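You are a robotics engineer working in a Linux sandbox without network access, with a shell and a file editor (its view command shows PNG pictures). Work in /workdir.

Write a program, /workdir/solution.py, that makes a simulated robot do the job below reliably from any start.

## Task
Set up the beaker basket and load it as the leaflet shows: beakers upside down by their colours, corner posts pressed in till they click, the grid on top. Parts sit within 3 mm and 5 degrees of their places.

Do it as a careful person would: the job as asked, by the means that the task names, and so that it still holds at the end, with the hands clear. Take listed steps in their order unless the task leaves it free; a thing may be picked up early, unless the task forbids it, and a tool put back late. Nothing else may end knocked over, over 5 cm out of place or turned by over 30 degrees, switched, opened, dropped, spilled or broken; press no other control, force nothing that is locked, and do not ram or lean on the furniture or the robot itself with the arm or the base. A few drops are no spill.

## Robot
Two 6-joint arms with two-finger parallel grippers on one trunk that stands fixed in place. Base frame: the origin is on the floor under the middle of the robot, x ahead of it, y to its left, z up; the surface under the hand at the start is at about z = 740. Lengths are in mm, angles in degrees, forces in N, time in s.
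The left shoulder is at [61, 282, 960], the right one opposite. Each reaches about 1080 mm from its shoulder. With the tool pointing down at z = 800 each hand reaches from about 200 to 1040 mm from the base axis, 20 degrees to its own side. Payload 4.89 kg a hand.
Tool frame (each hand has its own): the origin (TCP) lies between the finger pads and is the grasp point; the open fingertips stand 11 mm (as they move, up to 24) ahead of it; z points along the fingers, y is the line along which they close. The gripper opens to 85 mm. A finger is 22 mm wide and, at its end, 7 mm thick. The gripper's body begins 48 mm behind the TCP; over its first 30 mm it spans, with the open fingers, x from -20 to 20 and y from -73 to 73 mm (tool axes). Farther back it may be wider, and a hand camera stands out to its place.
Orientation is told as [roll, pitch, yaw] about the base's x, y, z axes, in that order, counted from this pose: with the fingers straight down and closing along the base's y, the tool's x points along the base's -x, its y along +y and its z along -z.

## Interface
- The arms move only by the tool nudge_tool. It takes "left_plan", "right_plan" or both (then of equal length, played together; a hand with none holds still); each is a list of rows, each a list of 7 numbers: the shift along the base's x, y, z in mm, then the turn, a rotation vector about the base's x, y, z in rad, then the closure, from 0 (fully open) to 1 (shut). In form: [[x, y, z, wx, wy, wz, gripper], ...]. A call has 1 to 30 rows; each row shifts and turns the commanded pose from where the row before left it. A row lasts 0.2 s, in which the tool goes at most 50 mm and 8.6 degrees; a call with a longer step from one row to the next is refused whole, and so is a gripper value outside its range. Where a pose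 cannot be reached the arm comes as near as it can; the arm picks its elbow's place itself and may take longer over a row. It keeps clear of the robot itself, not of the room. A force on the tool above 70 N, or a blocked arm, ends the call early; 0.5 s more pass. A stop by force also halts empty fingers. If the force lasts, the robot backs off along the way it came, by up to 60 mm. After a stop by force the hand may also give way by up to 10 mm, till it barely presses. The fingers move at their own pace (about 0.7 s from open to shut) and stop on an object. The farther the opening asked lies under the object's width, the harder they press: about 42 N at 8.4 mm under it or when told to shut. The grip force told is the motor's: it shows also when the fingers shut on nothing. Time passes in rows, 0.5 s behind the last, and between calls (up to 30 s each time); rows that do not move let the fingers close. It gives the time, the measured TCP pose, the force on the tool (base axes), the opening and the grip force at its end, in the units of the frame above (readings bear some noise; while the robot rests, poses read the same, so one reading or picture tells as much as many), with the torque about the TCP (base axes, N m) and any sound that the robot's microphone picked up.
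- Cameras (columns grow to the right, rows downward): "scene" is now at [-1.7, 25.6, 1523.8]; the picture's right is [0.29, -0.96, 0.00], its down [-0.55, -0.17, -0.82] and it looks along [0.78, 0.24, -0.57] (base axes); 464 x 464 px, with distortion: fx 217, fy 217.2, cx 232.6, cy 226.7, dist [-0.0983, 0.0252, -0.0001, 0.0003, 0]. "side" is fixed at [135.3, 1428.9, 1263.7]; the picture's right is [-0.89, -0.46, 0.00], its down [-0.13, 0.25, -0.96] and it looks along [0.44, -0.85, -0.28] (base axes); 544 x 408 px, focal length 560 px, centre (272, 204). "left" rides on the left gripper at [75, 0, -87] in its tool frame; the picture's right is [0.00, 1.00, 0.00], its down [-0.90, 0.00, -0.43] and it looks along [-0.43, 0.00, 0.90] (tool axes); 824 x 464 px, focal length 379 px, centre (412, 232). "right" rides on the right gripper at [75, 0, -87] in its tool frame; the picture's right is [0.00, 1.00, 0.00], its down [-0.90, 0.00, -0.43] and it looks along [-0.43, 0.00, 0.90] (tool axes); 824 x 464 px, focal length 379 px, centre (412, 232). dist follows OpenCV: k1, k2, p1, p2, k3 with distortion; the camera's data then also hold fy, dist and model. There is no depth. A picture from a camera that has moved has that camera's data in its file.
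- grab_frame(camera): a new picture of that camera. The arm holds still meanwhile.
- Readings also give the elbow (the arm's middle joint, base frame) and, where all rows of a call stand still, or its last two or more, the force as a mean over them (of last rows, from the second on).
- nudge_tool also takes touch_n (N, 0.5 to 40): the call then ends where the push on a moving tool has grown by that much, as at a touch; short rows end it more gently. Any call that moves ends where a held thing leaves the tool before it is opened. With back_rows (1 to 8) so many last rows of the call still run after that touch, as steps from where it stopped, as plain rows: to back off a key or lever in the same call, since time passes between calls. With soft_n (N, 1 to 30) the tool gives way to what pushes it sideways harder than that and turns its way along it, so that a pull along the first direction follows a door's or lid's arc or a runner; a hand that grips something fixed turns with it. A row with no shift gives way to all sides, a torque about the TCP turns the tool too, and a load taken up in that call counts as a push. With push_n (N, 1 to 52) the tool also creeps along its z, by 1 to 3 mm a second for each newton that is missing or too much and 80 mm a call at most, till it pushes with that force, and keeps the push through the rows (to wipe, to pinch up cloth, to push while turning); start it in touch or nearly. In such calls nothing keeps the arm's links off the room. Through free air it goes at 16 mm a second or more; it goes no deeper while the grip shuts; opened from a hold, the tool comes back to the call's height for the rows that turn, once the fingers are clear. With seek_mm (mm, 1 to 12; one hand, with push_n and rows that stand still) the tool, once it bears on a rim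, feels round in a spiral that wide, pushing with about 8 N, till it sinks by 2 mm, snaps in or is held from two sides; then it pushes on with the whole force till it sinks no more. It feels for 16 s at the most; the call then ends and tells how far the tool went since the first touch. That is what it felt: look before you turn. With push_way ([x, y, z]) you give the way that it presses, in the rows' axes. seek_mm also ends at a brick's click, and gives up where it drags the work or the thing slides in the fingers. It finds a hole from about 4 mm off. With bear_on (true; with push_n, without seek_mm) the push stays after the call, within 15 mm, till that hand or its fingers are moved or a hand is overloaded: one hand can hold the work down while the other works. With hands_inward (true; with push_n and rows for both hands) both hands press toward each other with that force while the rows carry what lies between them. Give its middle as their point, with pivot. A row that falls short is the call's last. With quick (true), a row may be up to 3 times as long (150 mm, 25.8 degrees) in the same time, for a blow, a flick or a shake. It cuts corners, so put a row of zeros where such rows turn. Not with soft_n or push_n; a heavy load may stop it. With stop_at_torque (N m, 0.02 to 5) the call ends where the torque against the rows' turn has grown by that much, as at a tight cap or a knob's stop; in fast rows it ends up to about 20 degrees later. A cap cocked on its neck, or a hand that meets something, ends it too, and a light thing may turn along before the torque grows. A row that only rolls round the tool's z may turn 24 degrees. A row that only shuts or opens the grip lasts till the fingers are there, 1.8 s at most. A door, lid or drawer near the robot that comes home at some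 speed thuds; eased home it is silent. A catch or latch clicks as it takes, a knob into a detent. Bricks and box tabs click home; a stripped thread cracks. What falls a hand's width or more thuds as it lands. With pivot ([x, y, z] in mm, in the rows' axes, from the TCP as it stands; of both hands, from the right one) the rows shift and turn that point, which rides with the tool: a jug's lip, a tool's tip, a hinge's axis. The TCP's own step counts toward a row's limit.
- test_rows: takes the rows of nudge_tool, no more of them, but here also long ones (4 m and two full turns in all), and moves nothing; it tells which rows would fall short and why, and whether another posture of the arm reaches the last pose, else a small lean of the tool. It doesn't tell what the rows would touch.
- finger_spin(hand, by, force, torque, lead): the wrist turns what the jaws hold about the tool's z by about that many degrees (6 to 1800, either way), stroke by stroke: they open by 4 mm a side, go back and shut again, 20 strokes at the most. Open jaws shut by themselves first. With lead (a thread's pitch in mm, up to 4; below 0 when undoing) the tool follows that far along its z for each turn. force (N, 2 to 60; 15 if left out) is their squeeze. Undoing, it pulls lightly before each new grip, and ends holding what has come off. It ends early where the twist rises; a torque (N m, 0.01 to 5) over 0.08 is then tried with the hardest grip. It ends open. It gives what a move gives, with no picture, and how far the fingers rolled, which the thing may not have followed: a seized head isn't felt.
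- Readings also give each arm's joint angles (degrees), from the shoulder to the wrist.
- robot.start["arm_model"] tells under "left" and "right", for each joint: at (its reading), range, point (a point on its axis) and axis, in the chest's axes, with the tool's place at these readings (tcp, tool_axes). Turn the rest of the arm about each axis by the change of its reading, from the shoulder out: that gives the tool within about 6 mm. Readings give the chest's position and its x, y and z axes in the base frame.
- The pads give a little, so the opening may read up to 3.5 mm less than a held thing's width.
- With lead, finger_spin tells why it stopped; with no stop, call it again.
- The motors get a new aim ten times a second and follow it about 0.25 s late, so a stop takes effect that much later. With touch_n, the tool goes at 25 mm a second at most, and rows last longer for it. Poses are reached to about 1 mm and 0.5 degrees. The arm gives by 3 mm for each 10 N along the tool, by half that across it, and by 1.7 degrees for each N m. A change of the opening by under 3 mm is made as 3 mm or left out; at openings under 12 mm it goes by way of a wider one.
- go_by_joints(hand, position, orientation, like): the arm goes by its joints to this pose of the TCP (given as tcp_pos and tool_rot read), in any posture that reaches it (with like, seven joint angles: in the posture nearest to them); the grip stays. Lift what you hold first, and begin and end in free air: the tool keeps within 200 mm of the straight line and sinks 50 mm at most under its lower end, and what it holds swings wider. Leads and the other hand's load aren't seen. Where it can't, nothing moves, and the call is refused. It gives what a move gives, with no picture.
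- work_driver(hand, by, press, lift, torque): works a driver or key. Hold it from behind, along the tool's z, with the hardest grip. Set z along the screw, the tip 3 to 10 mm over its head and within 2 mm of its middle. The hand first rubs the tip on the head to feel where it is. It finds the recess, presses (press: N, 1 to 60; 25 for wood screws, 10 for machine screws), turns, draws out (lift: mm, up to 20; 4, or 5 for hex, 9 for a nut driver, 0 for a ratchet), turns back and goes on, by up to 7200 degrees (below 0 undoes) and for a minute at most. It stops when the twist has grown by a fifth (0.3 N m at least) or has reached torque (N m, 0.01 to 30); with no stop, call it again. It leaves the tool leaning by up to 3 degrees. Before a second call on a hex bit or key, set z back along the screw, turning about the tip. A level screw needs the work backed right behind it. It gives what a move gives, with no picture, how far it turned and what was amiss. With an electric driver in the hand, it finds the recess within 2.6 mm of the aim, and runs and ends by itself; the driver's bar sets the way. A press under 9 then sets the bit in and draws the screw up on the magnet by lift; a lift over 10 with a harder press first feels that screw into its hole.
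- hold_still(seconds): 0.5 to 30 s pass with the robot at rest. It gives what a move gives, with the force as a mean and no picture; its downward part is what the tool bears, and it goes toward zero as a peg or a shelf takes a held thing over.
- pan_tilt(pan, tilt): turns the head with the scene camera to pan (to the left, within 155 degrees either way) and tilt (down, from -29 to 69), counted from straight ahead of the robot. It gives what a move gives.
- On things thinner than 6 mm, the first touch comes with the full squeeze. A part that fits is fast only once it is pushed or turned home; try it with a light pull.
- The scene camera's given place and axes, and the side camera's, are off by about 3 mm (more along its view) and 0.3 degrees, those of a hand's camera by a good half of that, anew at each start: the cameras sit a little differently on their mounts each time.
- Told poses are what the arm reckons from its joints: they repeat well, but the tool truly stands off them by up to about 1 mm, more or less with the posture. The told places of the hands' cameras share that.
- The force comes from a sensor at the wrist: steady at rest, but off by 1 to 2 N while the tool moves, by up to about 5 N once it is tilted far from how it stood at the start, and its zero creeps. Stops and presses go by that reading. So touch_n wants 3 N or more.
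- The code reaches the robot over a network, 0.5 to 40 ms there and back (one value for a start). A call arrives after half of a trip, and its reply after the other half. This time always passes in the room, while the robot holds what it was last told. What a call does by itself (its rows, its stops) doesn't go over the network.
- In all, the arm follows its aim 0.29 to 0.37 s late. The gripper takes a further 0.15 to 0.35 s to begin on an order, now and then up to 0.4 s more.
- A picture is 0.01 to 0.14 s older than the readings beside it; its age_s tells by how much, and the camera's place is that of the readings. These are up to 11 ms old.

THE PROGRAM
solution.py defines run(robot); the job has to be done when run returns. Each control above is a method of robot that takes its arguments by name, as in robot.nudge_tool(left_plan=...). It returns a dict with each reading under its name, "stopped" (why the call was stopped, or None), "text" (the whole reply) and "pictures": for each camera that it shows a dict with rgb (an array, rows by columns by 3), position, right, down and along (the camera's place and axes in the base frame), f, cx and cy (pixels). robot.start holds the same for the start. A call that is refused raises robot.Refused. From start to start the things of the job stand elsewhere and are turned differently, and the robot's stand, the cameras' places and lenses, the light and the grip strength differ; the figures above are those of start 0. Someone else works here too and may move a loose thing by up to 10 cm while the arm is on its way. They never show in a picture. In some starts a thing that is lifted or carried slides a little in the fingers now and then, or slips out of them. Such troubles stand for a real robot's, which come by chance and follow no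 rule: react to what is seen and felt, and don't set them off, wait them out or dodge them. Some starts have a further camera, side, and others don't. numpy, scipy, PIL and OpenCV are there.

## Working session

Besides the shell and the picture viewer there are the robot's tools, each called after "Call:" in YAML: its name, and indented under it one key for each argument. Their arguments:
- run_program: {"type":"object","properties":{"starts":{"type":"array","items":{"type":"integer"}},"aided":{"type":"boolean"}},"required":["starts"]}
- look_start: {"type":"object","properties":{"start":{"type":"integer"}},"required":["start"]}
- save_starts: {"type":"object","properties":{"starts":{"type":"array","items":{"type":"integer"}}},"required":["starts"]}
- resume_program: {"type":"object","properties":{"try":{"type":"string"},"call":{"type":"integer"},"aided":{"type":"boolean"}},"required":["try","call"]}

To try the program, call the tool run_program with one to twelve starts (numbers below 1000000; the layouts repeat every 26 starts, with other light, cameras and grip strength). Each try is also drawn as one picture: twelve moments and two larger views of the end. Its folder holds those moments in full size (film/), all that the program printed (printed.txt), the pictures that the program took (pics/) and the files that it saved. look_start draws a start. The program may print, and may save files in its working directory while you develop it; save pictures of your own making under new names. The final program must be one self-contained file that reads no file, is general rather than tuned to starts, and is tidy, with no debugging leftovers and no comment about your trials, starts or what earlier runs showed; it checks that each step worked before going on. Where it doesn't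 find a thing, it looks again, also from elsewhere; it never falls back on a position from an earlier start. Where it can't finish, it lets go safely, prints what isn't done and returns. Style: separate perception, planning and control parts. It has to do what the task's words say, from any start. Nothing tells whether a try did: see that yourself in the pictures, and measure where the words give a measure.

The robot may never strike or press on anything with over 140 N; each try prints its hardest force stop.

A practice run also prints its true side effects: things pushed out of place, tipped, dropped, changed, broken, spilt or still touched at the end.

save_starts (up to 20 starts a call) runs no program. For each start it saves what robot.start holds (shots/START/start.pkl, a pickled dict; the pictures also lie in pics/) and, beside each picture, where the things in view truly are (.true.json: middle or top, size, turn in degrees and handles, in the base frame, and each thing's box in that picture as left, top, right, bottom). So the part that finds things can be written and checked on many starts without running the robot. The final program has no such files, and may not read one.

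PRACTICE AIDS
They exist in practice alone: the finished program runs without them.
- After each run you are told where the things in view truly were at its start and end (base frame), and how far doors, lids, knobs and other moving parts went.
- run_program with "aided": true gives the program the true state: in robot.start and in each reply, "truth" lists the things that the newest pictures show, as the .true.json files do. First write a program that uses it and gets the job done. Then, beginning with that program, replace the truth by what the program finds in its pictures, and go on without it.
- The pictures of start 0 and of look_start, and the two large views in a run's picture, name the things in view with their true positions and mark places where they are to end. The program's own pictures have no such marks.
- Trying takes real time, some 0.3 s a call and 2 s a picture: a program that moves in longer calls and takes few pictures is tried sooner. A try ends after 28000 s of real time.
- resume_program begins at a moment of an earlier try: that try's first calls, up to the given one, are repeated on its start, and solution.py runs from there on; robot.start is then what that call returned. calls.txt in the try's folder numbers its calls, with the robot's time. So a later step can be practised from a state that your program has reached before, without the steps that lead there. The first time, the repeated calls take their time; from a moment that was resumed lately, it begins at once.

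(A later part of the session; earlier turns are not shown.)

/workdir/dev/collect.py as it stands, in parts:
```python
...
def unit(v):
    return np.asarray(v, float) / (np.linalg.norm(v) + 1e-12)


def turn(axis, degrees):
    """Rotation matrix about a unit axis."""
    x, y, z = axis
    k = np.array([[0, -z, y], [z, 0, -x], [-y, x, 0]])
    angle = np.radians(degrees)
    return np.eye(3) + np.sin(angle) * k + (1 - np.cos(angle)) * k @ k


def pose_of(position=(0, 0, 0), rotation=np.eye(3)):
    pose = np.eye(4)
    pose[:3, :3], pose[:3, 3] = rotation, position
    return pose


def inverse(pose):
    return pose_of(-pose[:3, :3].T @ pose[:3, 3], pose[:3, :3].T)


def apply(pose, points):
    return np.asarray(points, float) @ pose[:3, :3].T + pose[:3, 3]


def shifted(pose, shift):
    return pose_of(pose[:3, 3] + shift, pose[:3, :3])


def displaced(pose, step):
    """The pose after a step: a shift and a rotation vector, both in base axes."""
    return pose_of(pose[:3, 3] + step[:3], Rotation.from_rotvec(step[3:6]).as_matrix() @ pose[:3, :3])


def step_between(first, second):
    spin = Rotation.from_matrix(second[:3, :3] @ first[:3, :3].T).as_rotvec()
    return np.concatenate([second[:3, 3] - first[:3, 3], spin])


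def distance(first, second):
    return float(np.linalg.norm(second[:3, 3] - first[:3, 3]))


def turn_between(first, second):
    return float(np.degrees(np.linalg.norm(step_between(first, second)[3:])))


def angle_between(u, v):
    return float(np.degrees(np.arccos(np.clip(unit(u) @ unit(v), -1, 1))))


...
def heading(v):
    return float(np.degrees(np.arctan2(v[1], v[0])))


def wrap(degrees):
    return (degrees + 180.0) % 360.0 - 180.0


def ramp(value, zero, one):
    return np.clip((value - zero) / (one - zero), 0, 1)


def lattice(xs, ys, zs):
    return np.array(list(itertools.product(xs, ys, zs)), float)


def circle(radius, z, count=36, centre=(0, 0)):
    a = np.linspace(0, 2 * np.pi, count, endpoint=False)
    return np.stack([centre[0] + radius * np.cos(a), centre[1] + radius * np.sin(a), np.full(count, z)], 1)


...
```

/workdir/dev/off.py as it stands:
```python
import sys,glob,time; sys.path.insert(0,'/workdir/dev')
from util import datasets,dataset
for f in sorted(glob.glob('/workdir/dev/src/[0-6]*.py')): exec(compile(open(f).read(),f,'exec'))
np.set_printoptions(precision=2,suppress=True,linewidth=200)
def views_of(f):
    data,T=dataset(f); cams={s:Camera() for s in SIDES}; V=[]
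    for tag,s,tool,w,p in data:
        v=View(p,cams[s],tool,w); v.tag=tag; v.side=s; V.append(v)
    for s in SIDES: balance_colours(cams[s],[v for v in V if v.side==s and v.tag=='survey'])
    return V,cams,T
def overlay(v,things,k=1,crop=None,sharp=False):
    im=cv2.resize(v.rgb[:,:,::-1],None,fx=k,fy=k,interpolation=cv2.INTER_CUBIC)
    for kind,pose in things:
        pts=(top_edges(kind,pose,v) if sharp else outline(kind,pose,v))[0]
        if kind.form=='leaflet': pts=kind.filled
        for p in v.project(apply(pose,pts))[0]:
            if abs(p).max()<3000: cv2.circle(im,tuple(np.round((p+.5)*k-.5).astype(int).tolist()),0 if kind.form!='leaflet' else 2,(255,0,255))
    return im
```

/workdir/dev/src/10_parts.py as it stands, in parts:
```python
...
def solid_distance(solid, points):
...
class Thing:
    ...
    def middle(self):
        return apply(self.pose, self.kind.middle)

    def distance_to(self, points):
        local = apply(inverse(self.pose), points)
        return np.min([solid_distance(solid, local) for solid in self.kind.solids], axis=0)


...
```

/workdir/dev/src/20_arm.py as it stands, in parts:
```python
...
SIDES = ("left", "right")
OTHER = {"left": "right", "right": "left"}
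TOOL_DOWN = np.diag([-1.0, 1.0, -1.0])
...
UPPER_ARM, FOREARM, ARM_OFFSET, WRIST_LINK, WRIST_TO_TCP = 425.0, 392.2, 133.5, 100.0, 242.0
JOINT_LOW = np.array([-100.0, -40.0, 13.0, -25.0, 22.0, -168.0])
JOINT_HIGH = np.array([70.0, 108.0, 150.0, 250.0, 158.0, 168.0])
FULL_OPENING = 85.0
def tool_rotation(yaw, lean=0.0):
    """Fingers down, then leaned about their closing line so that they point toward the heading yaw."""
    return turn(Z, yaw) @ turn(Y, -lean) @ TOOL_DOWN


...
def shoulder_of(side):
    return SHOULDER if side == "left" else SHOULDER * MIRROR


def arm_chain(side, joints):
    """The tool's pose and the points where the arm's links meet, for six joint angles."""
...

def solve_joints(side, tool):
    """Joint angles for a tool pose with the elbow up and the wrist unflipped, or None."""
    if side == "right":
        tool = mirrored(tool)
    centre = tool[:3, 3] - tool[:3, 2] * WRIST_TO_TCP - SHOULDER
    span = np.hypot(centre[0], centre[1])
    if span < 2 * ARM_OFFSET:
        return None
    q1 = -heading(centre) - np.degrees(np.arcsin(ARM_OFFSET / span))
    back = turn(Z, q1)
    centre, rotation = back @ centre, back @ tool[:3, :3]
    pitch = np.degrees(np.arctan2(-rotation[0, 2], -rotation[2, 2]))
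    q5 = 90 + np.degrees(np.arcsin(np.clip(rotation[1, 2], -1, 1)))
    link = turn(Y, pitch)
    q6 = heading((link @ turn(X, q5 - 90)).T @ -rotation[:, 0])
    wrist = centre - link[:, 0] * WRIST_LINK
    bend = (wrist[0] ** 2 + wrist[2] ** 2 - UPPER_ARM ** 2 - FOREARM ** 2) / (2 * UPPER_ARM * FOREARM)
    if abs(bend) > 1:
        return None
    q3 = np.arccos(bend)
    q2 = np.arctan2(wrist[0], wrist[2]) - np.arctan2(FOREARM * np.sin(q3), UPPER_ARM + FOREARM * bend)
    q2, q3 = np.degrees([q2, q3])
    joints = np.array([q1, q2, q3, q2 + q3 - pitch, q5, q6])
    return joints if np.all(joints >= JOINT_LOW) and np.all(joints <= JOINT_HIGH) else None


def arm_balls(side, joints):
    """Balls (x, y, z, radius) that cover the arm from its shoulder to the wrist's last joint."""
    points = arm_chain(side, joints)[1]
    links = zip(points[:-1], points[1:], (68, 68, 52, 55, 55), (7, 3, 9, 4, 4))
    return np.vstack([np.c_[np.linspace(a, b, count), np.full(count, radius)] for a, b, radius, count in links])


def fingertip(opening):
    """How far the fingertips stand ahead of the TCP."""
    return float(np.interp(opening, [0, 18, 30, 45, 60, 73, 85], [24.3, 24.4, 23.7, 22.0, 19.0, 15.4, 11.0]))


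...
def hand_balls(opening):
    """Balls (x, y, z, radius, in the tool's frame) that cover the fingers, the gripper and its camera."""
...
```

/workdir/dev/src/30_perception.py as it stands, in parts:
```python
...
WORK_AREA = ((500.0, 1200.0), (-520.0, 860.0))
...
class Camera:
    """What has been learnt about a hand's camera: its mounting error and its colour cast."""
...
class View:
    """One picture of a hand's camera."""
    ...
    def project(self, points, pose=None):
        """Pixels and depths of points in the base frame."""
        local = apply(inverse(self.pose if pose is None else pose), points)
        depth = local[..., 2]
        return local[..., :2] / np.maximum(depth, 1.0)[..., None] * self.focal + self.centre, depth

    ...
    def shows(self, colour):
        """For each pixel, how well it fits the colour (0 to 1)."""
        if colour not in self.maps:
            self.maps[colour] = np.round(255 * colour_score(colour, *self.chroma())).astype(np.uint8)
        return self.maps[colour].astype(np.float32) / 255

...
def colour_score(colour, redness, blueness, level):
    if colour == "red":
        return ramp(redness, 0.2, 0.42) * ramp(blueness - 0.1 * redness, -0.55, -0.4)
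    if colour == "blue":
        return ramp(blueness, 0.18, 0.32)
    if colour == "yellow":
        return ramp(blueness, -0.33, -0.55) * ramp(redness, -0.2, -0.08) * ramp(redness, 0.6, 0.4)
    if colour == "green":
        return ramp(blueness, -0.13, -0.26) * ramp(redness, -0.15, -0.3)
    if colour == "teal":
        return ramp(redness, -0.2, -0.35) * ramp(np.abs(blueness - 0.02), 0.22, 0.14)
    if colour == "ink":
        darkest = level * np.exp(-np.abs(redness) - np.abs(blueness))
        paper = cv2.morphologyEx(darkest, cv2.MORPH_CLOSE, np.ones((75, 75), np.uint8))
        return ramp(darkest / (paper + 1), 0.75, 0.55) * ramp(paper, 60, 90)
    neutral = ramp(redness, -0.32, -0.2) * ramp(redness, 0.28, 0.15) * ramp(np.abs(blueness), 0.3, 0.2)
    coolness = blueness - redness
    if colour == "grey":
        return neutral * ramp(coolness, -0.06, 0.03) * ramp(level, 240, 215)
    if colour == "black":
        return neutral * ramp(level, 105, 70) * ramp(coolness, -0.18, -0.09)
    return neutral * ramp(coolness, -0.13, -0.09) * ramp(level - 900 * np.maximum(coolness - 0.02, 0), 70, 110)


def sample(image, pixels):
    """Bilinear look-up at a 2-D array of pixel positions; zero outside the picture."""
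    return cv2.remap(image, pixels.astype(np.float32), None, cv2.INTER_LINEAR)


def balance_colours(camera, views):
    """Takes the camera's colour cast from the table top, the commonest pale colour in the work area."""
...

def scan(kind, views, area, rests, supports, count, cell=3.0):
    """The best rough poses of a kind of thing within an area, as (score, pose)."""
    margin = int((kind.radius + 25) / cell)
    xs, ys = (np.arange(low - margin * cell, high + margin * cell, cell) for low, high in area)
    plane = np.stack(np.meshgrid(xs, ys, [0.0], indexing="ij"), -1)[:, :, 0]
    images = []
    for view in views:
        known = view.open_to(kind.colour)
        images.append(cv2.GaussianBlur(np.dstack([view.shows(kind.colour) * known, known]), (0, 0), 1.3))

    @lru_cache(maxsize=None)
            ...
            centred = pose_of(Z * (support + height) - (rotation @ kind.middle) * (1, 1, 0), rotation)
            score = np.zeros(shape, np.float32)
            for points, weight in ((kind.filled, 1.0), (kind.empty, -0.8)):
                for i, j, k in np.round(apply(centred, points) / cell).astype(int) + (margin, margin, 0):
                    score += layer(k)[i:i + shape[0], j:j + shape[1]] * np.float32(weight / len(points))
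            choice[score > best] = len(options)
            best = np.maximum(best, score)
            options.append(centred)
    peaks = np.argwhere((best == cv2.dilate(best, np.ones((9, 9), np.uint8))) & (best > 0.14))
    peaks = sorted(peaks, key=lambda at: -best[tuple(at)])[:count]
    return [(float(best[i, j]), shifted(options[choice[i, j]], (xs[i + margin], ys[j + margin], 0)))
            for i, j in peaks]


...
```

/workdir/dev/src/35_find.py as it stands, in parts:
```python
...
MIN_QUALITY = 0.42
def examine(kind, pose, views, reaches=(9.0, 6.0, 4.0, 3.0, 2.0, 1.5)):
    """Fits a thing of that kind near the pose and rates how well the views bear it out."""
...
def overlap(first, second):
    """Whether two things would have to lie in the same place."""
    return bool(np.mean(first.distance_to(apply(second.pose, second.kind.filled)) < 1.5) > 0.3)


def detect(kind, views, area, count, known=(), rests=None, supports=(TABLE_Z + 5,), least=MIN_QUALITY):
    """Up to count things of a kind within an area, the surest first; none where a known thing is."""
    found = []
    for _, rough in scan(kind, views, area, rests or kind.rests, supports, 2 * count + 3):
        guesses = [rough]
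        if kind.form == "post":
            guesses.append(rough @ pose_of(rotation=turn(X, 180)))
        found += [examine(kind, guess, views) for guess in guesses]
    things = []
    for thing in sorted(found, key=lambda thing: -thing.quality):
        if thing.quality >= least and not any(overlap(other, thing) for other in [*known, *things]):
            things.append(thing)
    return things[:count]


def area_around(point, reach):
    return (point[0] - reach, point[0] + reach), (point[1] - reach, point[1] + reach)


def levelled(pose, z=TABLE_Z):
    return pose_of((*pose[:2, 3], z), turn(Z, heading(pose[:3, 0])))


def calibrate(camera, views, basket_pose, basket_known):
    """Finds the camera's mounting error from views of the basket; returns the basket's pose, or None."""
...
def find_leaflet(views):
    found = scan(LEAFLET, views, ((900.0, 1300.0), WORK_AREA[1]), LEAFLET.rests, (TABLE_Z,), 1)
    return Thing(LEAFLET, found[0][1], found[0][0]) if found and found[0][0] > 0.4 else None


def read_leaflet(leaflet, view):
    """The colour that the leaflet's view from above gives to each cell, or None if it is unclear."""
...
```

```bash
cd /workdir; python3 - <<'E'
p='dev/src/30_perception.py'; s=open(p).read()
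s=s.replace('''    if colour == "grey":
''','''    if colour == "beige":
        return ramp(np.abs(redness), 0.25, 0.15) * ramp(coolness, -0.07, -0.11) * ramp(level, 70, 100)
    if colour == "grey":
''')
s=s.replace('''def scan(kind, views, area, rests, supports, count, cell=3.0):
    """The best rough poses of a kind of thing within an area, as (score, pose)."""
''','''def scan(kind, views, area, rests, supports, count, allowed=None, cell=3.0):
    """The best rough poses of a kind of thing within the allowed places of an area, as (score, pose)."""
''')
s=s.replace('''    peaks = np.argwhere((best ==''','''    if allowed is not None:
        best *= allowed(plane[margin:-margin, margin:-margin].reshape(-1, 3)).reshape(shape)
    peaks = np.argwhere((best ==''')
open(p,'w').write(s)
p='dev/src/35_find.py'; s=open(p).read()
a=s.index("def detect("); b=s.index("def area_around")
s=s[:a]+'''def detect(kind, views, area, count, world, rests=None, supports=(TABLE_Z + 5,)):
    """Up to count new things of a kind within an area, the surest first."""
    found = []
    for _, rough in scan(kind, views, area, rests or kind.rests, supports, 2 * count + 8, world.is_open_table):
        if any(overlap(other, Thing(kind, rough)) for other in world.things):
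            continue
        guesses = [rough]
        if kind.form == "post":
            guesses.append(rough @ pose_of(rotation=turn(X, 180)))
        found += [examine(kind, guess, views) for guess in guesses]
    things = []
    for thing in sorted(found, key=lambda thing: -thing.quality):
        if thing.quality >= MIN_QUALITY and not any(overlap(other, thing) for other in world.things + things):
            things.append(thing)
    return things[:count]


def find_table(views, cell=5.0):
    """The table top's extents within the work area."""
    xs, ys = (np.arange(low - 60, high, cell) for low, high in WORK_AREA)
    plane = np.stack(np.meshgrid(xs, ys, [TABLE_Z], indexing="ij"), -1)[:, :, 0]
    top = np.max([sample(view.shows("beige") * view.clear, view.project(plane)[0]) for view in views], axis=0)
    top = cv2.morphologyEx((cv2.blur(top, (3, 3)) > 0.5).astype(np.uint8), cv2.MORPH_OPEN, np.ones((5, 5), np.uint8))
    rows, columns = np.flatnonzero(top.sum(1) * cell > 200), np.flatnonzero(top.sum(0) * cell > 150)
    if not len(rows) or not len(columns):
        return WORK_AREA
    return (xs[rows[0]], xs[rows[-1]]), (ys[columns[0]], ys[columns[-1]])


'''+s[b:]
s+='''class World:
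    """Everything that has been seen on the table."""

    def __init__(self):
        self.things = []
        self.table = WORK_AREA

    def of_kind(self, kind):
        return [thing for thing in self.things if thing.kind is kind]

    def loose(self, kind):
        return [thing for thing in self.of_kind(kind) if not thing.placed]

    @property
    def basket(self):
        return self.of_kind(BASKET)[0]

    def inset(self, points):
        """How far points lie inside the table's edges."""
        (near, far), (right, left) = self.table
        return np.min([points[:, 0] - near, far - points[:, 0], points[:, 1] - right, left - points[:, 1]], axis=0)

    def is_open_table(self, points):
        free = self.inset(points) > -12
        for leaflet in self.of_kind(LEAFLET):
            free &= leaflet.distance_to(points * (1, 1, 0) + Z * (TABLE_Z + 10)) > 0
        return free

    def clearance(self, balls, ignore=()):
        """The least gap between balls and things. Gaps to level tops count fourfold, their heights being exact."""
        centres, radii = balls[:, :3], balls[:, 3]
        least = 4 * np.min(centres[:, 2] - radii - TABLE_Z)
        for thing in self.things:
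            near = np.linalg.norm(centres - thing.middle, axis=1) - radii < thing.kind.radius + 40
            if thing in ignore or not near.any():
                continue
            local = apply(inverse(thing.pose), centres[near])
            gaps = [np.min(solid_distance(solid, local) - radii[near]) for solid in thing.kind.solids]
            if thing.kind.form == "board":
                gaps[0] *= 4
            least = min(least, min(gaps) - (8 if thing.kind is LEAFLET else 0))
        return float(least)


'''
open(p,'w').write(s)
E
cat > dev/src/40_planning.py <<'E'
# ======================================================================================
# Planning
# ======================================================================================

LEAST_GAP = 2.5
TRAVEL_GAP = 12.0
CAMERA_IN_TOOL = np.array([75.0, 0.0, -87.0])
SIGHT_IN_TOOL = unit([-0.33, 0.0, 0.94])            # the middle of the view that the fingers leave free
PARKED = {"left": pose_of((470, 520, 1050), TOOL_DOWN), "right": pose_of((470, -480, 1050), TOOL_DOWN)}


@dataclass(eq=False)
class Grasp:
    hold: np.ndarray
    width: float                 # of the part between the fingers
    opening: float               # before gripping and after letting go
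    squeeze: float               # how far under the width the fingers are sent
    cost: float


def make_grasp(tip_middle, lean, width, opening, cost, squeeze=9.0):
    """A grasp across the part's y with the fingertips' middle at the given point of the part."""
    rotation = tool_rotation(0, lean)
    tool = pose_of(np.asarray(tip_middle) - rotation[:, 2] * fingertip(width), rotation)
    return Grasp(inverse(tool), width, opening, squeeze, cost)


def tip_reaching(x, z, lowest, lean):
    """Where the fingertips' middle is if the fingers run through (x, z) and reach down to lowest."""
    sine, cosine = np.sin(np.radians(lean)), np.cos(np.radians(lean))
    beyond = (z - lowest - 11 * abs(sine)) / cosine
    return np.array([x + beyond * sine, 0, z - beyond * cosine])


@lru_cache(maxsize=None)
def grasps_for(kind):
    steep = (0, 12, -12, 24, -24)
    if kind.form == "divider":
        places = (0,) if kind is LONG_DIVIDER else (-22, 22)
        return [make_grasp(tip_reaching(x, 48, 37, lean), lean, 4, 24, abs(lean) / 6) for x in places for lean in steep]
    if kind.form == "grid":
        return [make_grasp(tip_reaching(0, 19, 9, lean), lean, 12, 34, abs(lean) / 6) for lean in steep + (36, -36)]
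    if kind.form == "beaker":
        by_base = [make_grasp(tip_reaching(0, 72, 60, lean), lean, 45, 64, (lean / 22) ** 2, squeeze=6.0)
                   for lean in steep + (34, -34, 45, -45, 56, -56, 68, -68)]
        by_mouth = [make_grasp((4 * np.sign(lean), 0, 24), lean, 56, 76, 6, squeeze=6.0) for lean in (130, -130)]
        return by_base + by_mouth
    grasps = [make_grasp(tip_reaching(0, 7, -8, lean), lean, 18, 34, abs(lean) / 12) for lean in steep]
    for lean, sign in itertools.product((36, 45, 54, 63, 76, 90, 104), (1, -1)):
        across = np.array([sign * np.cos(np.radians(lean)), 0, np.sin(np.radians(lean))])
        corner = np.array([sign * 7.6, 0, lean / 8 if lean <= 90 else -9])
        tip_middle = corner - 11 * across * (1 if lean <= 90 else -1)
        grasps.append(make_grasp(tip_middle, sign * lean, 18, 30, 1 + abs(lean - 45) / 30))
    return grasps


def equivalent_poses(kind, pose):
    """The poses that differ from this one only by the part's symmetry."""
    if not kind.round:
        return [pose, pose @ pose_of(rotation=turn(Z, 180))]
    axis = pose[:3, 2]
    tilt = angle_between(axis, Z)
    base = turn(Z, heading(axis)) @ turn(Y, tilt)
    spins = range(0, 360, 12) if abs(tilt - 90) > 35 else (0, 180, 12, -12, 168, 192)
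    return [pose_of(pose[:3, 3], base @ turn(Z, spin)) for spin in spins]


@lru_cache(maxsize=None)
def part_balls(kind):
    """Points spread over a part's edges, as balls without size."""
    groups = []
    for form, low, high in kind.solids:
        if form == "box":
            groups.append(lattice(*(np.linspace(a, b, 2 + int((b - a) / 14)) for a, b in zip(low, high))))
        else:
            groups += [circle(end[3], end[2], 12) for end in np.linspace(low, high, 3)]
    points = np.vstack(groups)
    return np.c_[points, np.zeros(len(points))]


def carried(balls, pose):
    return np.c_[apply(pose, balls[:, :3]), balls[:, 3]]


def posture_cost(joints):
    return abs(joints[5]) / 110 + max(0, 32 - joints[2]) / 12 + max(0, abs(joints[4] - 90) - 40) / 10


@dataclass(eq=False)
class Stance:
    """A tool pose that holds a part where it stands or is to stand, and how far to lift from there."""
    tool: np.ndarray
    lift: float
    cost: float


@dataclass(eq=False)
class Transfer:
    thing: Thing
    side: str
    grasp: Grasp
    pick: Stance
    place: Stance
    seat: object                 # None if the part is only put down elsewhere, to be taken anew
    cost: float


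@dataclass(eq=False)
class Seat:
    """Where a part belongs, in the basket's frame."""
    kind: Kind
    pose: np.ndarray
    part: Thing = None


class Planner:
    def __init__(self, world):
        self.world = world

    def gap(self, side, tool, joints, opening, ignore=(), load=None):
        """The least gap between the arm, with the balls of a load in its tool's frame, and the things."""
        balls = [carried(hand_balls(round(opening)), tool), arm_balls(side, joints)]
        if load is not None:
            balls.append(carried(load, tool))
        return self.world.clearance(np.vstack(balls), ignore)

    def travel_height(self, ignore):
        """The height at which a carried part clears the things that stand about."""
        tops = [apply(thing.pose, part_balls(thing.kind)[:, :3])[:, 2].max() for thing in self.world.things
                if thing.kind is not LEAFLET and thing not in ignore]
        return max(tops) + TRAVEL_GAP + 4

    def stance(self, side, kind, pose, grasp, ignore, lift, near=None):
        """The best way for that hand to hold the part at this pose with this grasp, or None."""
        options = []
        for variant in equivalent_poses(kind, pose):
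            tool = variant @ inverse(grasp.hold)
            if tool[2, 2] > -0.33:
                continue
            joints = solve_joints(side, tool)
            raised = None if joints is None else solve_joints(side, shifted(tool, Z * lift))
            if raised is not None:
                cost = (posture_cost(joints) + posture_cost(raised)) / 2 + 5 * abs(tool[2, 1])
                options.append((cost + (0 if near is None else turn_between(tool, near) / 10), tool, joints))
        best = None
        for cost, tool, joints in sorted(options, key=lambda option: option[0]):
            if best is not None and cost >= best.cost:
                break
            sweep = [carried(hand_balls(grasp.opening), shifted(tool, Z * up)) for up in (0, 20, 45)]
            gap = min(self.world.clearance(np.vstack(sweep), ignore), self.gap(side, tool, joints, grasp.width, ignore))
            cost += 0.7 * max(0, 9 - gap)
            if gap >= LEAST_GAP and (best is None or cost < best.cost):
                best = Stance(tool, lift, cost)
        return best

    def stances(self, kind, pose, ignore, among=None):
        """The best stance for each hand and grasp that has one."""
        lift = max(45.0, self.travel_height(ignore) - apply(pose, part_balls(kind)[:, :3])[:, 2].min())
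        keys = itertools.product(SIDES, grasps_for(kind)) if among is None else among
        found = {(side, grasp): self.stance(side, kind, pose, grasp, ignore, lift) for side, grasp in keys}
        return {key: stance for key, stance in found.items() if stance is not None}

    def transfer(self, things, seats):
        """The easiest move of one of the things to one of the seats, else to a place on the way there."""
        picks = {thing: self.stances(thing.kind, thing.pose, [thing]) for thing in things}
        places = {}
        for seat in seats:
            goal = Thing(seat.kind, self.world.basket.pose @ seat.pose)
            in_the_way = [thing for thing in things if np.linalg.norm(thing.middle - goal.middle) < 25]
            places[seat] = self.stances(seat.kind, goal.pose, things if len(things) == 1 else in_the_way)
        direct = [Transfer(thing, *key, pick, places[seat][key], seat, key[1].cost + pick.cost + places[seat][key].cost)
                  for thing, seat in itertools.product(things, seats) if thing.kind is seat.kind
                  for key, pick in picks[thing].items() if key in places[seat]]
        if direct:
            hardness = {seat: min([key[1].cost + stance.cost for key, stance in places[seat].items()], default=0)
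                        for seat in seats}
            return min(direct, key=lambda move: move.cost - 1.2 * hardness[move.seat])
        for thing in things:
            finals = {key: stance for seat in seats if seat.kind is thing.kind for key, stance in places[seat].items()}
            move = self.relay(thing, picks[thing], finals) if picks[thing] and finals else None
            if move is not None:
                return move
        return None

    def free_places(self, thing, margin):
        """Points on the table or a board with room for the thing, the handiest first."""
        (near, far), (right, left) = self.world.table
        points = lattice(np.arange(near, min(far, 950), 22), np.arange(right, left, 22), (TABLE_Z,))
        room = (30 if thing.kind.form == "beaker" else thing.kind.radius) + margin
        free = self.world.inset(points) > room + 20
        for other in self.world.things:
            solids = other.kind.solids
            if other.kind.form == "board":
                inset = np.min(solids[0][2][:2] - np.abs(apply(inverse(other.pose), points)[:, :2]), axis=1)
                free &= np.abs(inset) > room - margin / 2
                points[inset > 0, 2] += BOARD_HEIGHT
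                solids = solids[1:]
            if other is not thing:
                local = apply(inverse(other.pose), points * (1, 1, 0) + Z * (TABLE_Z + 16))
                free &= np.min([solid_distance(solid, local) for solid in solids], axis=0) > room
        points = points[free]
        stretch = np.max([np.linalg.norm(points - shoulder_of(side), axis=1) for side in SIDES], axis=0)
        return points[np.argsort(np.maximum(stretch, 870) + 0.15 * np.linalg.norm(points - thing.middle, axis=1))]

    def relay(self, thing, picks, finals):
        """A move to a free place from which one of the final stances' grasps can take the thing."""
        kind = thing.kind
        upturned = kind.form == "beaker" and thing.pose[2, 2] < -0.6
        rest, height, _ = kind.rests[1 if upturned else 0]
        yaws = (0,) if kind.form == "beaker" and not upturned else range(0, 360, 30)
        moves, tried = [], []
        for place in itertools.chain(*(self.free_places(thing, margin) for margin in (24, 8))):
            if any(np.linalg.norm(place - other) < 35 for other in tried):
                continue
            tried.append(place)
            for yaw in yaws:
                pose = pose_of(place + Z * height, turn(Z, yaw) @ rest)
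                pose = shifted(pose, (place - apply(pose, kind.middle)) * (1, 1, 0))
                onward = self.stances(kind, pose, [thing], finals)
                if onward:
                    later = min(key[1].cost + stance.cost + finals[key].cost for key, stance in onward.items())
                    moves += [Transfer(thing, *key, picks[key], stance, None,
                                       key[1].cost + picks[key].cost + stance.cost + later)
                              for key, stance in self.stances(kind, pose, [thing], picks).items()]
            if (moves and len(tried) >= 5) or len(tried) >= 40:
                break
        return min(moves, key=lambda move: move.cost, default=None)

    def vantage(self, side, target, reach, yaw, lean=0.0, ignore=(), load=None):
        """A tool pose whose camera sees the target from about that far, yaw away from the arm's direction."""
        outward = heading(target - shoulder_of(side))
        best = None
        for extra_yaw, extra_lean, factor in sorted(itertools.product(
                (0, 20, -20, 45, -45, 75, -75), (0, 10, 20, 30, 42), (1.0, 1.25, 1.6)), key=self.detour):
            cost = self.detour((extra_yaw, extra_lean, factor))
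            if best is not None and cost >= best[0]:
                break
            rotation = tool_rotation(outward + yaw + extra_yaw, lean + extra_lean)
            tool = pose_of(target - rotation @ (CAMERA_IN_TOOL + SIGHT_IN_TOOL * reach * factor), rotation)
            joints = solve_joints(side, tool)
            if joints is None or self.gap(side, tool, joints, FULL_OPENING, load=load) < 2 * TRAVEL_GAP:
                continue
            sight = np.linspace(target, apply(tool, CAMERA_IN_TOOL), 30)[2:]
            cost += 6 * (self.world.clearance(np.c_[sight, np.zeros(len(sight))], ignore) < 4)
            if best is None or cost < best[0]:
                best = (cost, tool)
        return None if best is None else best[1]

    @staticmethod
    def detour(change):
        return abs(change[0]) / 20 + change[1] / 11 + (change[2] - 1) * 9

    def route(self, side, start, goal, opening, load, other_arm):
        """Closely spaced tool poses from start to goal that keep clear of things and the other arm, or None."""
        def gap_at(tool, joints):
            own = np.vstack([carried(hand_balls(round(opening)), tool), arm_balls(side, joints)])
            apart = np.linalg.norm(own[:, None, :3] - other_arm[:, :3], axis=2) - own[:, None, 3] - other_arm[:, 3]
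            return min(self.gap(side, tool, joints, opening, load=load), apart.min() - 15)

        def swept(stops):
            angles = [solve_joints(side, stop, 6.0) for stop in stops]
            if any(joints is None for joints in angles):
                return None
            path = []
            for first, second, a, b in zip(stops, stops[1:], angles, angles[1:]):
                count = 1 + int(max(distance(first, second) / 12, np.abs(b - a).max() / 3))
                for joints in np.linspace(a, b, count + 1)[1:]:
                    tool = arm_chain(side, joints)[0]
                    allowed = min(TRAVEL_GAP, *(gap - 1.5 + distance(tool, end) / 8 for end, gap in ends))
                    if gap_at(tool, joints) < allowed:
                        return None
                    path.append(tool)
            return path

        def drawn_in(tool, up, back):
            return shifted(tool, Z * up + unit((shoulder_of(side) - tool[:3, 3]) * (1, 1, 0)) * back)

        if solve_joints(side, start, 6.0) is None or solve_joints(side, goal, 6.0) is None:
            return None
        ends = [(end, gap_at(end, solve_joints(side, end, 6.0))) for end in (start, goal)]
        detours = [[]] + [[drawn_in(end, up, back) for end in (start, goal)] for up, back in
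                          ((25, 0), (30, 30), (60, 0), (70, 60), (110, 0), (130, 120), (60, 200), (200, 250))]
        return next((path for via in detours if (path := swept([start, *via, goal])) is not None), None)


E
python3 - <<'E'
p='/workdir/dev/src/20_arm.py'; s=open(p).read()
s=s.replace("def solve_joints(side, tool):","def solve_joints(side, tool, leeway=0.0):").replace("np.all(joints >= JOINT_LOW) and np.all(joints <= JOINT_HIGH)","np.all(joints >= JOINT_LOW - leeway) and np.all(joints <= JOINT_HIGH + leeway)").replace("-40.0, 13.0,","-40.0, 15.0,")
open(p,'w').write(s)
E
cat > dev/src/50_control.py <<'E'
# ======================================================================================
# Control
# ======================================================================================

MAX_ROWS = 30


class Trouble(Exception):
    """A step did not go as planned."""


class Hand:
    """Moves one arm and keeps track of the pose that it has been told to take."""

    def __init__(self, robot, side, readings):
        self.robot, self.side, self.readings = robot, side, readings
        self.camera = Camera()
        self.aim = self.tool
        self.opening = FULL_OPENING

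    def reading(self, name):
        return self.readings[f"{self.side}_{name}"]

    @property
    def tool(self):
        rotation = Rotation.from_euler("xyz", self.reading("tool_rot"), degrees=True).as_matrix()
        return pose_of(self.reading("tcp_pos"), rotation @ TOOL_DOWN)

    @property
    def width(self):
        return float(self.reading("grip_width"))

    @property
    def force(self):
        return np.array(self.reading("ft_force"), float)

    def balls(self):
        joints = np.delete(self.reading("joint angles"), 2)
        return np.vstack([arm_balls(self.side, joints), carried(hand_balls(round(self.width)), self.tool)])

    def send(self, poses, **options):
        """Sends one row for each pose; returns why the arm stopped early, or None."""
        closure = float(np.clip(1 - self.opening / FULL_OPENING, 0, 1))
        for first in range(0, len(poses), MAX_ROWS):
            batch = [self.aim] + poses[first:first + MAX_ROWS]
            rows = [[*map(float, step_between(a, b)), closure] for a, b in zip(batch, batch[1:])]
            reply = self.robot.nudge_tool(**{self.side + "_plan": rows}, **options)
            self.readings.update(reply)
            if reply["stopped"]:
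                self.aim = self.nearest_on(batch)
                return reply["stopped"]
            self.aim = batch[-1]
        return None

    def nearest_on(self, poses):
        """Where on a path the tool was stopped."""
        tool = self.tool
        fine = [displaced(a, step_between(a, b) * share) for a, b in zip(poses, poses[1:])
                for share in np.linspace(0, 1, 3 + int(distance(a, b) / 0.2 + turn_between(a, b) / 0.1))]
        nearest = min(fine, key=lambda pose: distance(pose, tool) + 2 * turn_between(pose, tool))
        return nearest if distance(nearest, tool) < 4 and turn_between(nearest, tool) < 2 else tool

    def paced(self, path, pace):
        """Row ends along a path, at most pace mm (and a like turn) apart."""
        path = [self.aim] + list(path)
        lengths = [max(distance(a, b), 5.6 * turn_between(a, b), 1e-6) for a, b in zip(path, path[1:])]
        ends = np.concatenate([[0], np.cumsum(lengths)])
        rows = []
        for station in np.linspace(0, ends[-1], int(np.ceil(ends[-1] / pace)) + 1)[1:]:
            index = min(int(np.searchsorted(ends, station)) - 1, len(lengths) - 1)
            share = (station - ends[index]) / lengths[index]
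            rows.append(displaced(path[index], step_between(path[index], path[index + 1]) * share))
        return rows

    def follow(self, path, pace=42.0):
        """Moves through free air and comes to rest."""
        stopped = self.send(self.paced(path, pace) + [path[-1]] * 2)
        if stopped:
            raise Trouble(stopped)
        error = step_between(self.aim, self.tool)
        if np.linalg.norm(error[:3]) > 5 or np.linalg.norm(error[3:]) > 0.04:
            self.aim = self.tool
            raise Trouble(f"the {self.side} hand fell short of its aim")
        self.aim = displaced(self.aim, 0.3 * error)

    def feel(self, goal, force, pace):
        """Moves in a straight line until the push has grown by force; tells whether it did."""
        return self.send(self.paced([goal], pace), touch_n=force) is not None

    def set_opening(self, opening):
        self.opening = max(0.0, opening)
        self.send([self.aim] * 3)

    def look(self, other):
        picture = self.robot.grab_frame(camera=self.side)["pictures"][self.side]
        return View(picture, self.camera, self.tool, self.width, other.balls())


E
cat > dev/src/60_job.py <<'E'
# ======================================================================================
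# The job
# ======================================================================================

PART_COUNTS = {LONG_DIVIDER: 1, GRID: 1, BEAKERS["red"]: 4, BEAKERS["blue"]: 2, SHORT_DIVIDER: 2, POST: 4}
SURVEYS = {"left": [(620, 560, 0), (620, 290, 0), (620, 20, 0), (790, 130, 22), (790, 480, 22)],
           "right": [(620, -380, 0), (620, -120, 0), (800, -50, 18), (800, -300, 18)]}
CALIBRATION_VIEWS = {"left": [(-105, 10, 260), (-50, 0, 280), (0, 25, 300), (0, 0, 230), (50, 0, 280), (105, 10, 260)],
                     "right": [(-40, 10, 300), (0, 25, 420), (40, 10, 300)]}
PRE_GRASP = 42.0


class Job:
    def __init__(self, robot):
        self.readings = dict(robot.start)
        self.hands = {side: Hand(robot, side, self.readings) for side in SIDES}
        self.world = World()
        self.planner = Planner(self.world)
        self.steps = []
        self.held = None             # (side, thing, hold) while a part is in a hand

    # ---- Getting about and looking ----

    def load(self, side):
        if self.held is None or self.held[0] != side:
            return None
        return carried(part_balls(self.held[1].kind), self.held[2])

    def travel(self, side, goal, opening=None):
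        hand = self.hands[side]
        widest = max(hand.width, opening or 0)
        path = self.planner.route(side, hand.aim, goal, widest, self.load(side), self.hands[OTHER[side]].balls())
        if path is None:
            raise Trouble(f"no clear way for the {side} hand")
        if opening is not None:
            hand.opening = opening
        hand.follow(path, 42.0 if self.load(side) is None else 30.0)

    def park(self, side):
        if distance(self.hands[side].aim, PARKED[side]) > 10:
            self.travel(side, PARKED[side])

    def go(self, side, goal, opening=None):
        self.park(OTHER[side])
        self.travel(side, goal, opening)

    def look(self, side):
        return self.hands[side].look(self.hands[OTHER[side]])

    def look_at(self, side, target, angles, ignore=()):
        """Views of a point, one for each (yaw, lean, distance) from which it can be seen."""
        views = []
        for yaw, lean, reach in angles:
            tool = self.planner.vantage(side, target, reach, yaw, lean, ignore, self.load(side))
            if tool is not None:
                self.go(side, tool, FULL_OPENING if self.load(side) is None else None)
                views.append(self.look(side))
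        return views

    def overview(self, side, yaw=0.0):
        views = []
        for x, y, lean in SURVEYS[side]:
            tool = pose_of((x, y, 1040 - lean), tool_rotation(yaw, lean))
            if solve_joints(side, tool) is not None:
                self.go(side, tool, FULL_OPENING)
                views.append(self.look(side))
        return views

    # ---- Taking stock ----

    def take_stock(self):
        world = self.world
        views = {}
        for side in ("right", "left"):
            views[side] = self.overview(side)
            balance_colours(self.hands[side].camera, views[side])
        everything = views["left"] + views["right"]
        world.table = find_table(everything)
        world.things += detect(BASKET, views["left"], WORK_AREA, 1, world, supports=(TABLE_Z,))
        basket = world.basket
        sheet = self.look_at("left", basket.middle + (230, 0, 70), [(0, 35, 420)])
        leaflet = find_leaflet(sheet)
        colours = read_leaflet(leaflet, sheet[0])
        world.things.append(leaflet)
        world.things += [thing for kind in BEAKERS.values() for thing in detect(kind, everything, WORK_AREA, 6, world)]
        for side in SIDES:
            close = self.look_at(side, apply(basket.pose, (0, 0, RIM)), CALIBRATION_VIEWS[side], [basket])
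            pose = calibrate(self.hands[side].camera, close, levelled(basket.pose), side == "right")
            if side == "left":
                basket.pose = pose
        world.things = [basket, leaflet]
        for kind, count in PART_COUNTS.items():
            world.things += detect(kind, everything, WORK_AREA, count, world, kind.rests[:1 + kind.round])
        self.find_boards(everything)
        self.steps = [
            [Seat(LONG_DIVIDER, pose_of((0, 0, FLOOR)))],
            [Seat(SHORT_DIVIDER, pose_of((x, 0, FLOOR), turn(Z, 90))) for x in CROSS_SLOTS],
            [Seat(BEAKERS[colour], pose_of((*cell, FLOOR))) for cell, colour in zip(CELLS, colours)],
            [Seat(POST, pose_of((*socket, RIM - POST_FOOT))) for socket in SOCKETS],
            [Seat(GRID, pose_of((0, 0, RIM - POST_FOOT + POST_SHOULDER)))]]

    def find_boards(self, views):
        bare = World()
        for board in detect(BEAKER_BOARD, views, WORK_AREA, 2, bare, supports=(TABLE_Z,)):
            def stands_on(kind):
                return [thing for thing in self.world.of_kind(kind) if board.distance_to(thing.middle[None])[0] < 35]
            marks = [apply(inverse(board.pose), thing.middle)[1] for thing in stands_on(SHORT_DIVIDER)]
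            backward = marks[0] > 0 if marks else board.pose[0, 1] < 0
            pose = levelled(board.pose) @ pose_of(rotation=turn(Z, 180 * backward))
            self.world.things.append(Thing(GRID_BOARD if stands_on(LONG_DIVIDER) else BEAKER_BOARD, pose))

    def track(self, thing, views):
        """Updates a thing from new views, also if it has been moved; tells whether it was seen."""
        seen = examine(thing.kind, thing.pose, views)
        if thing.kind is POST:
            flipped = examine(POST, seen.pose @ pose_of(rotation=turn(X, 180)), views)
            seen = max(seen, flipped, key=lambda option: option.quality)
        if seen.quality < 0.62:
            self.world.things.remove(thing)
            found = detect(thing.kind, views, area_around(thing.middle, 130), 1, self.world)
            self.world.things.append(thing)
            seen = max([seen] + found, key=lambda option: option.quality)
        if seen.quality < MIN_QUALITY:
            return False
        thing.pose, thing.quality, thing.views = seen.pose, seen.quality, views
        return True

    def locate(self, side, thing):
        reach = 190 + 0.7 * thing.kind.radius
        views = self.look_at(side, thing.middle, [(-50, 5, reach), (50, 5, reach)], [thing])
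        if not self.track(thing, views):
            self.world.things.remove(thing)
            raise Trouble(f"the {thing.kind.name} is no longer where it was")

    # ---- Moving parts ----

    def pick(self, move):
        hand, thing, grasp = self.hands[move.side], move.thing, move.grasp
        tool = move.pick.tool
        self.go(move.side, shifted(tool, Z * move.pick.lift), grasp.opening)
        hand.follow([shifted(tool, Z * PRE_GRASP)])
        view = self.look(move.side)
        self.note("pregrasp", thing, view)
        if hand.feel(tool, 6, 4) and distance(hand.tool, tool) > 2.5:
            raise Trouble(f"the fingers met something on their way to the {thing.kind.name}")
        hand.set_opening(grasp.width - grasp.squeeze)
        self.note("gripped", thing, None)
        if not max(grasp.width - 5, 0.3) < hand.width < grasp.width + 4:
            raise Trouble(f"the {thing.kind.name} is not between the fingers")
        self.world.things.remove(thing)
        self.held = (move.side, thing, grasp.hold)
        hand.follow([shifted(hand.aim, Z * 20)], 10)
        hand.follow([shifted(tool, Z * move.pick.lift)], 30)

    def put(self, move):
        hand, thing, grasp = self.hands[move.side], move.thing, move.grasp
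        tool = move.place.tool
        self.go(move.side, shifted(tool, Z * move.place.lift))
        self.note("hover", thing, self.look(move.side))
        entry = {"divider": RIM - FLOOR, "beaker": RIM - FLOOR, "post": 16, "grid": 17}[thing.kind.form]
        hand.follow([shifted(tool, Z * ((entry if move.seat else 0) + 8))], 25)
        self.note("entry", thing, self.look(move.side))
        for force in (5, 12, 25, 40):
            touched = hand.feel(shifted(tool, -Z * (1 + 0.3 * force)), force, 2.4 if force == 5 else 1.0)
            self.note(f"lowered {force} {touched} {hand.tool[:3, 3] - tool[:3, 3]}", thing, None)
            if hand.tool[2, 3] - tool[2, 3] < 1.0 or thing.kind.form in ("beaker", "grid") or not move.seat:
                break
        thing.pose = tool @ grasp.hold
        hand.set_opening(grasp.opening)
        self.held = None
        self.world.things.append(thing)
        hand.follow([shifted(tool, Z * move.place.lift)], 25)
        self.note("left", thing, self.look(move.side))
        if move.seat:
            move.seat.part, thing.placed = thing, True

    def note(self, *args):
        pass

    def do_step(self, seats):
        for _ in range(3 * len(seats)):
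            empty = [seat for seat in seats if seat.part is None]
            if not empty:
                return
            things = [thing for kind in {seat.kind for seat in empty} for thing in self.world.loose(kind)]
            move = self.planner.transfer(things, empty)
            if move is None:
                raise Trouble("no way")
            self.locate(move.side, move.thing)
            move = self.planner.transfer([move.thing], [seat for seat in empty if seat.kind is move.thing.kind])
            self.pick(move)
            self.put(move)

    def carry_out(self):
        self.take_stock()
        for seats in self.steps:
            self.do_step(seats)
        for side in SIDES:
            self.park(side)


def run(robot):
    Job(robot).carry_out()
E
cat > dev/tail.py <<'E'


# ---------------- development only ----------------
import pickle, traceback, time
np.set_printoptions(precision=1,suppress=True,linewidth=200)
class Spy:
    def __init__(s,robot):
        s.r=robot; s.start=robot.start; s.Refused=robot.Refused; s.n=0; s.truth=robot.start.get('truth',[]); s.last=robot.start
    def __getattr__(s,name):
        f=getattr(s.r,name)
        def call(**kw):
            s.n+=1; r=f(**kw); s.truth=r.get('truth',s.truth)
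            if name!='grab_frame':
                s.last=r
                extra=[l for l in r['text'].split('\n') if not l.startswith(('left_','right_','time_s','chest','head','left joints','right joints')) and 'changed by as much' not in l]
                if extra: print('   #',s.n,extra,[k for k in r if 'sound' in k or 'heard' in k])
            return r
        return call
def true_err(spy,kind,pose):
    name={'beaker':'juice beaker','basket':'beaker basket'}.get(kind.form,kind.name)
    c=apply(pose,{'basket':(0,0,32),'grid':(0,0,13.5)}.get(kind.form,kind.middle))
    ts=[t for t in spy.truth if t['name']==name]
    if not ts: return ''
    t=min(ts,key=lambda t:np.linalg.norm(t['centre']-c))
    a=wrap(t['yaw']+90-heading(pose[:3,2]))*(t['tilt']>45) if kind.round else wrap(2*(t['yaw']-heading(pose[:3,0])))/2
    return '(true-est %.1f %.1f %.1f y%.1f t%.1f)'%(*(t['centre']-c),a,t['tilt']-angle_between(pose[:3,2],Z))
def run(robot):
    spy=Spy(robot); job=Job(spy); notes=[]
    def note(tag,thing,view):
        side=job.held[0] if job.held else min(SIDES,key=lambda s:distance(job.hands[s].tool,thing.pose)); h=job.hands[side]
        pose=h.tool@job.held[2] if job.held else thing.pose
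        print(spy.n,tag,thing.kind.name,side,'q%.2f'%thing.quality,true_err(spy,thing.kind,pose),'w',h.width,'F',h.force,'lean %.0f'%angle_between(h.tool[:3,2],-Z))
        notes.append(dict(n=spy.n,tag=tag,kind=thing.kind.name,pose=pose,side=side,tool=h.tool,width=h.width,corr=h.camera.correction,cast=h.camera.cast,truth=spy.truth,world=[(t.kind.name,t.pose,t.placed) for t in job.world.things]))
    job.note=note
    try: job.carry_out()
    except Exception: print(traceback.format_exc())
    print(job.world.table,[(t.kind.name,t.middle) for t in job.world.things if not t.placed])
    pickle.dump(notes,open('notes.pkl','wb'))
    print(' '*3000+'cpu',time.process_time())
E
cat > dev/build.sh <<'E'
#!/bin/bash
cd /workdir; cat dev/src/*.py > solution.py; [ "$1" = dev ] && cat dev/tail.py >> solution.py; python3 -c "import solution" ; rm -rf __pycache__
E
chmod +x dev/build.sh; dev/build.sh dev
```

```text
(no output)
```

Call:
run_program:
  starts: [0]
  aided: true

```text
start 0: the program ran to its end; ended at 483 s after 208 calls; force stops 0; side effects: none; picture: runs/008_start0/film.png
truly, at the start (base frame, mm): beaker basket middle [795.0, 260.0, 772.0], turned -90.0 degrees; long divider middle [690.0, 557.0, 776.0], turned -91.0 degrees; short divider middle [630.0, 559.0, 776.0], turned -91.0 degrees; short divider middle [626.0, -65.0, 776.0], turned -83.0 degrees; juice beaker middle [883.0, -57.0, 790.0], turned -69.0 degrees; juice beaker middle [774.0, 45.0, 790.0], turned -83.0 degrees; juice beaker middle [794.0, -184.0, 790.0], turned 31.0 degrees; juice beaker middle [909.0, -145.0, 790.0], turned -103.0 degrees; juice beaker middle [785.0, -47.0, 790.0], turned -83.0 degrees; juice beaker middle [889.0, 65.0, 790.0], turned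 -6.0 degrees; hold-down grid middle [831.0, 554.0, 770.0], turned -91.0 degrees; corner post middle [634.0, 71.0, 757.0], turned 19.0 degrees; corner post middle [728.0, -15.0, 757.0], turned -51.0 degrees; corner post middle [655.0, -39.0, 757.0], turned -2.0 degrees; corner post middle [667.0, -177.0, 757.0], turned 12.0 degrees; beaker basket grid board middle [765.0, 555.0, 752.0], turned -91.0 degrees
truly, at the end (base frame, mm): beaker basket middle [796.0, 260.0, 772.0], turned -90.0 degrees; long divider middle [796.0, 260.0, 776.0], turned 90.0 degrees; short divider middle [797.0, 298.0, 776.0], turned -180.0 degrees; short divider middle [797.0, 222.0, 776.0], turned 0.0 degrees; juice beaker middle [834.0, 185.0, 790.0], turned -93.0 degrees; juice beaker middle [757.0, 260.0, 790.0], turned -104.0 degrees; juice beaker middle [758.0, 184.0, 790.0], turned 25.0 degrees; juice beaker middle [861.0, -61.0, 790.0], turned -100.0 degrees; juice beaker middle [834.0, 260.0, 790.0], turned -102.0 degrees; juice beaker middle [834.0, 336.0, 790.0], turned 48.0 degrees; hold-down grid middle [831.0, 554.0, 770.0], turned -91.0 degrees; corner post middle [634.0, 71.0, 757.0], turned 19.0 degrees; corner post middle [728.0, -15.0, 757.0], turned -51.0 degrees; corner post middle [655.0, -39.0, 757.0], turned -2.0 degrees; corner post middle [667.0, -177.0, 757.0], turned 12.0 degrees; beaker basket beaker board middle [760.0, -50.0, 752.0], turned -83.0 degrees
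                                                                                                                                                                                                                                                                                                                                                                                                                                                                                                                                                                                                                                                                                                                                                                                                                                                                                                                                                                                                                                                                                                                                                                                                                                                                                                                                                                                                                                                                                                                                                                                                                                                                                                                                                                                                                                                                                                                                                                                                                                                                                                                                                                                                                                                                                                                                                                                                                                                                                                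                                                                                  cpu 129.294998447
```

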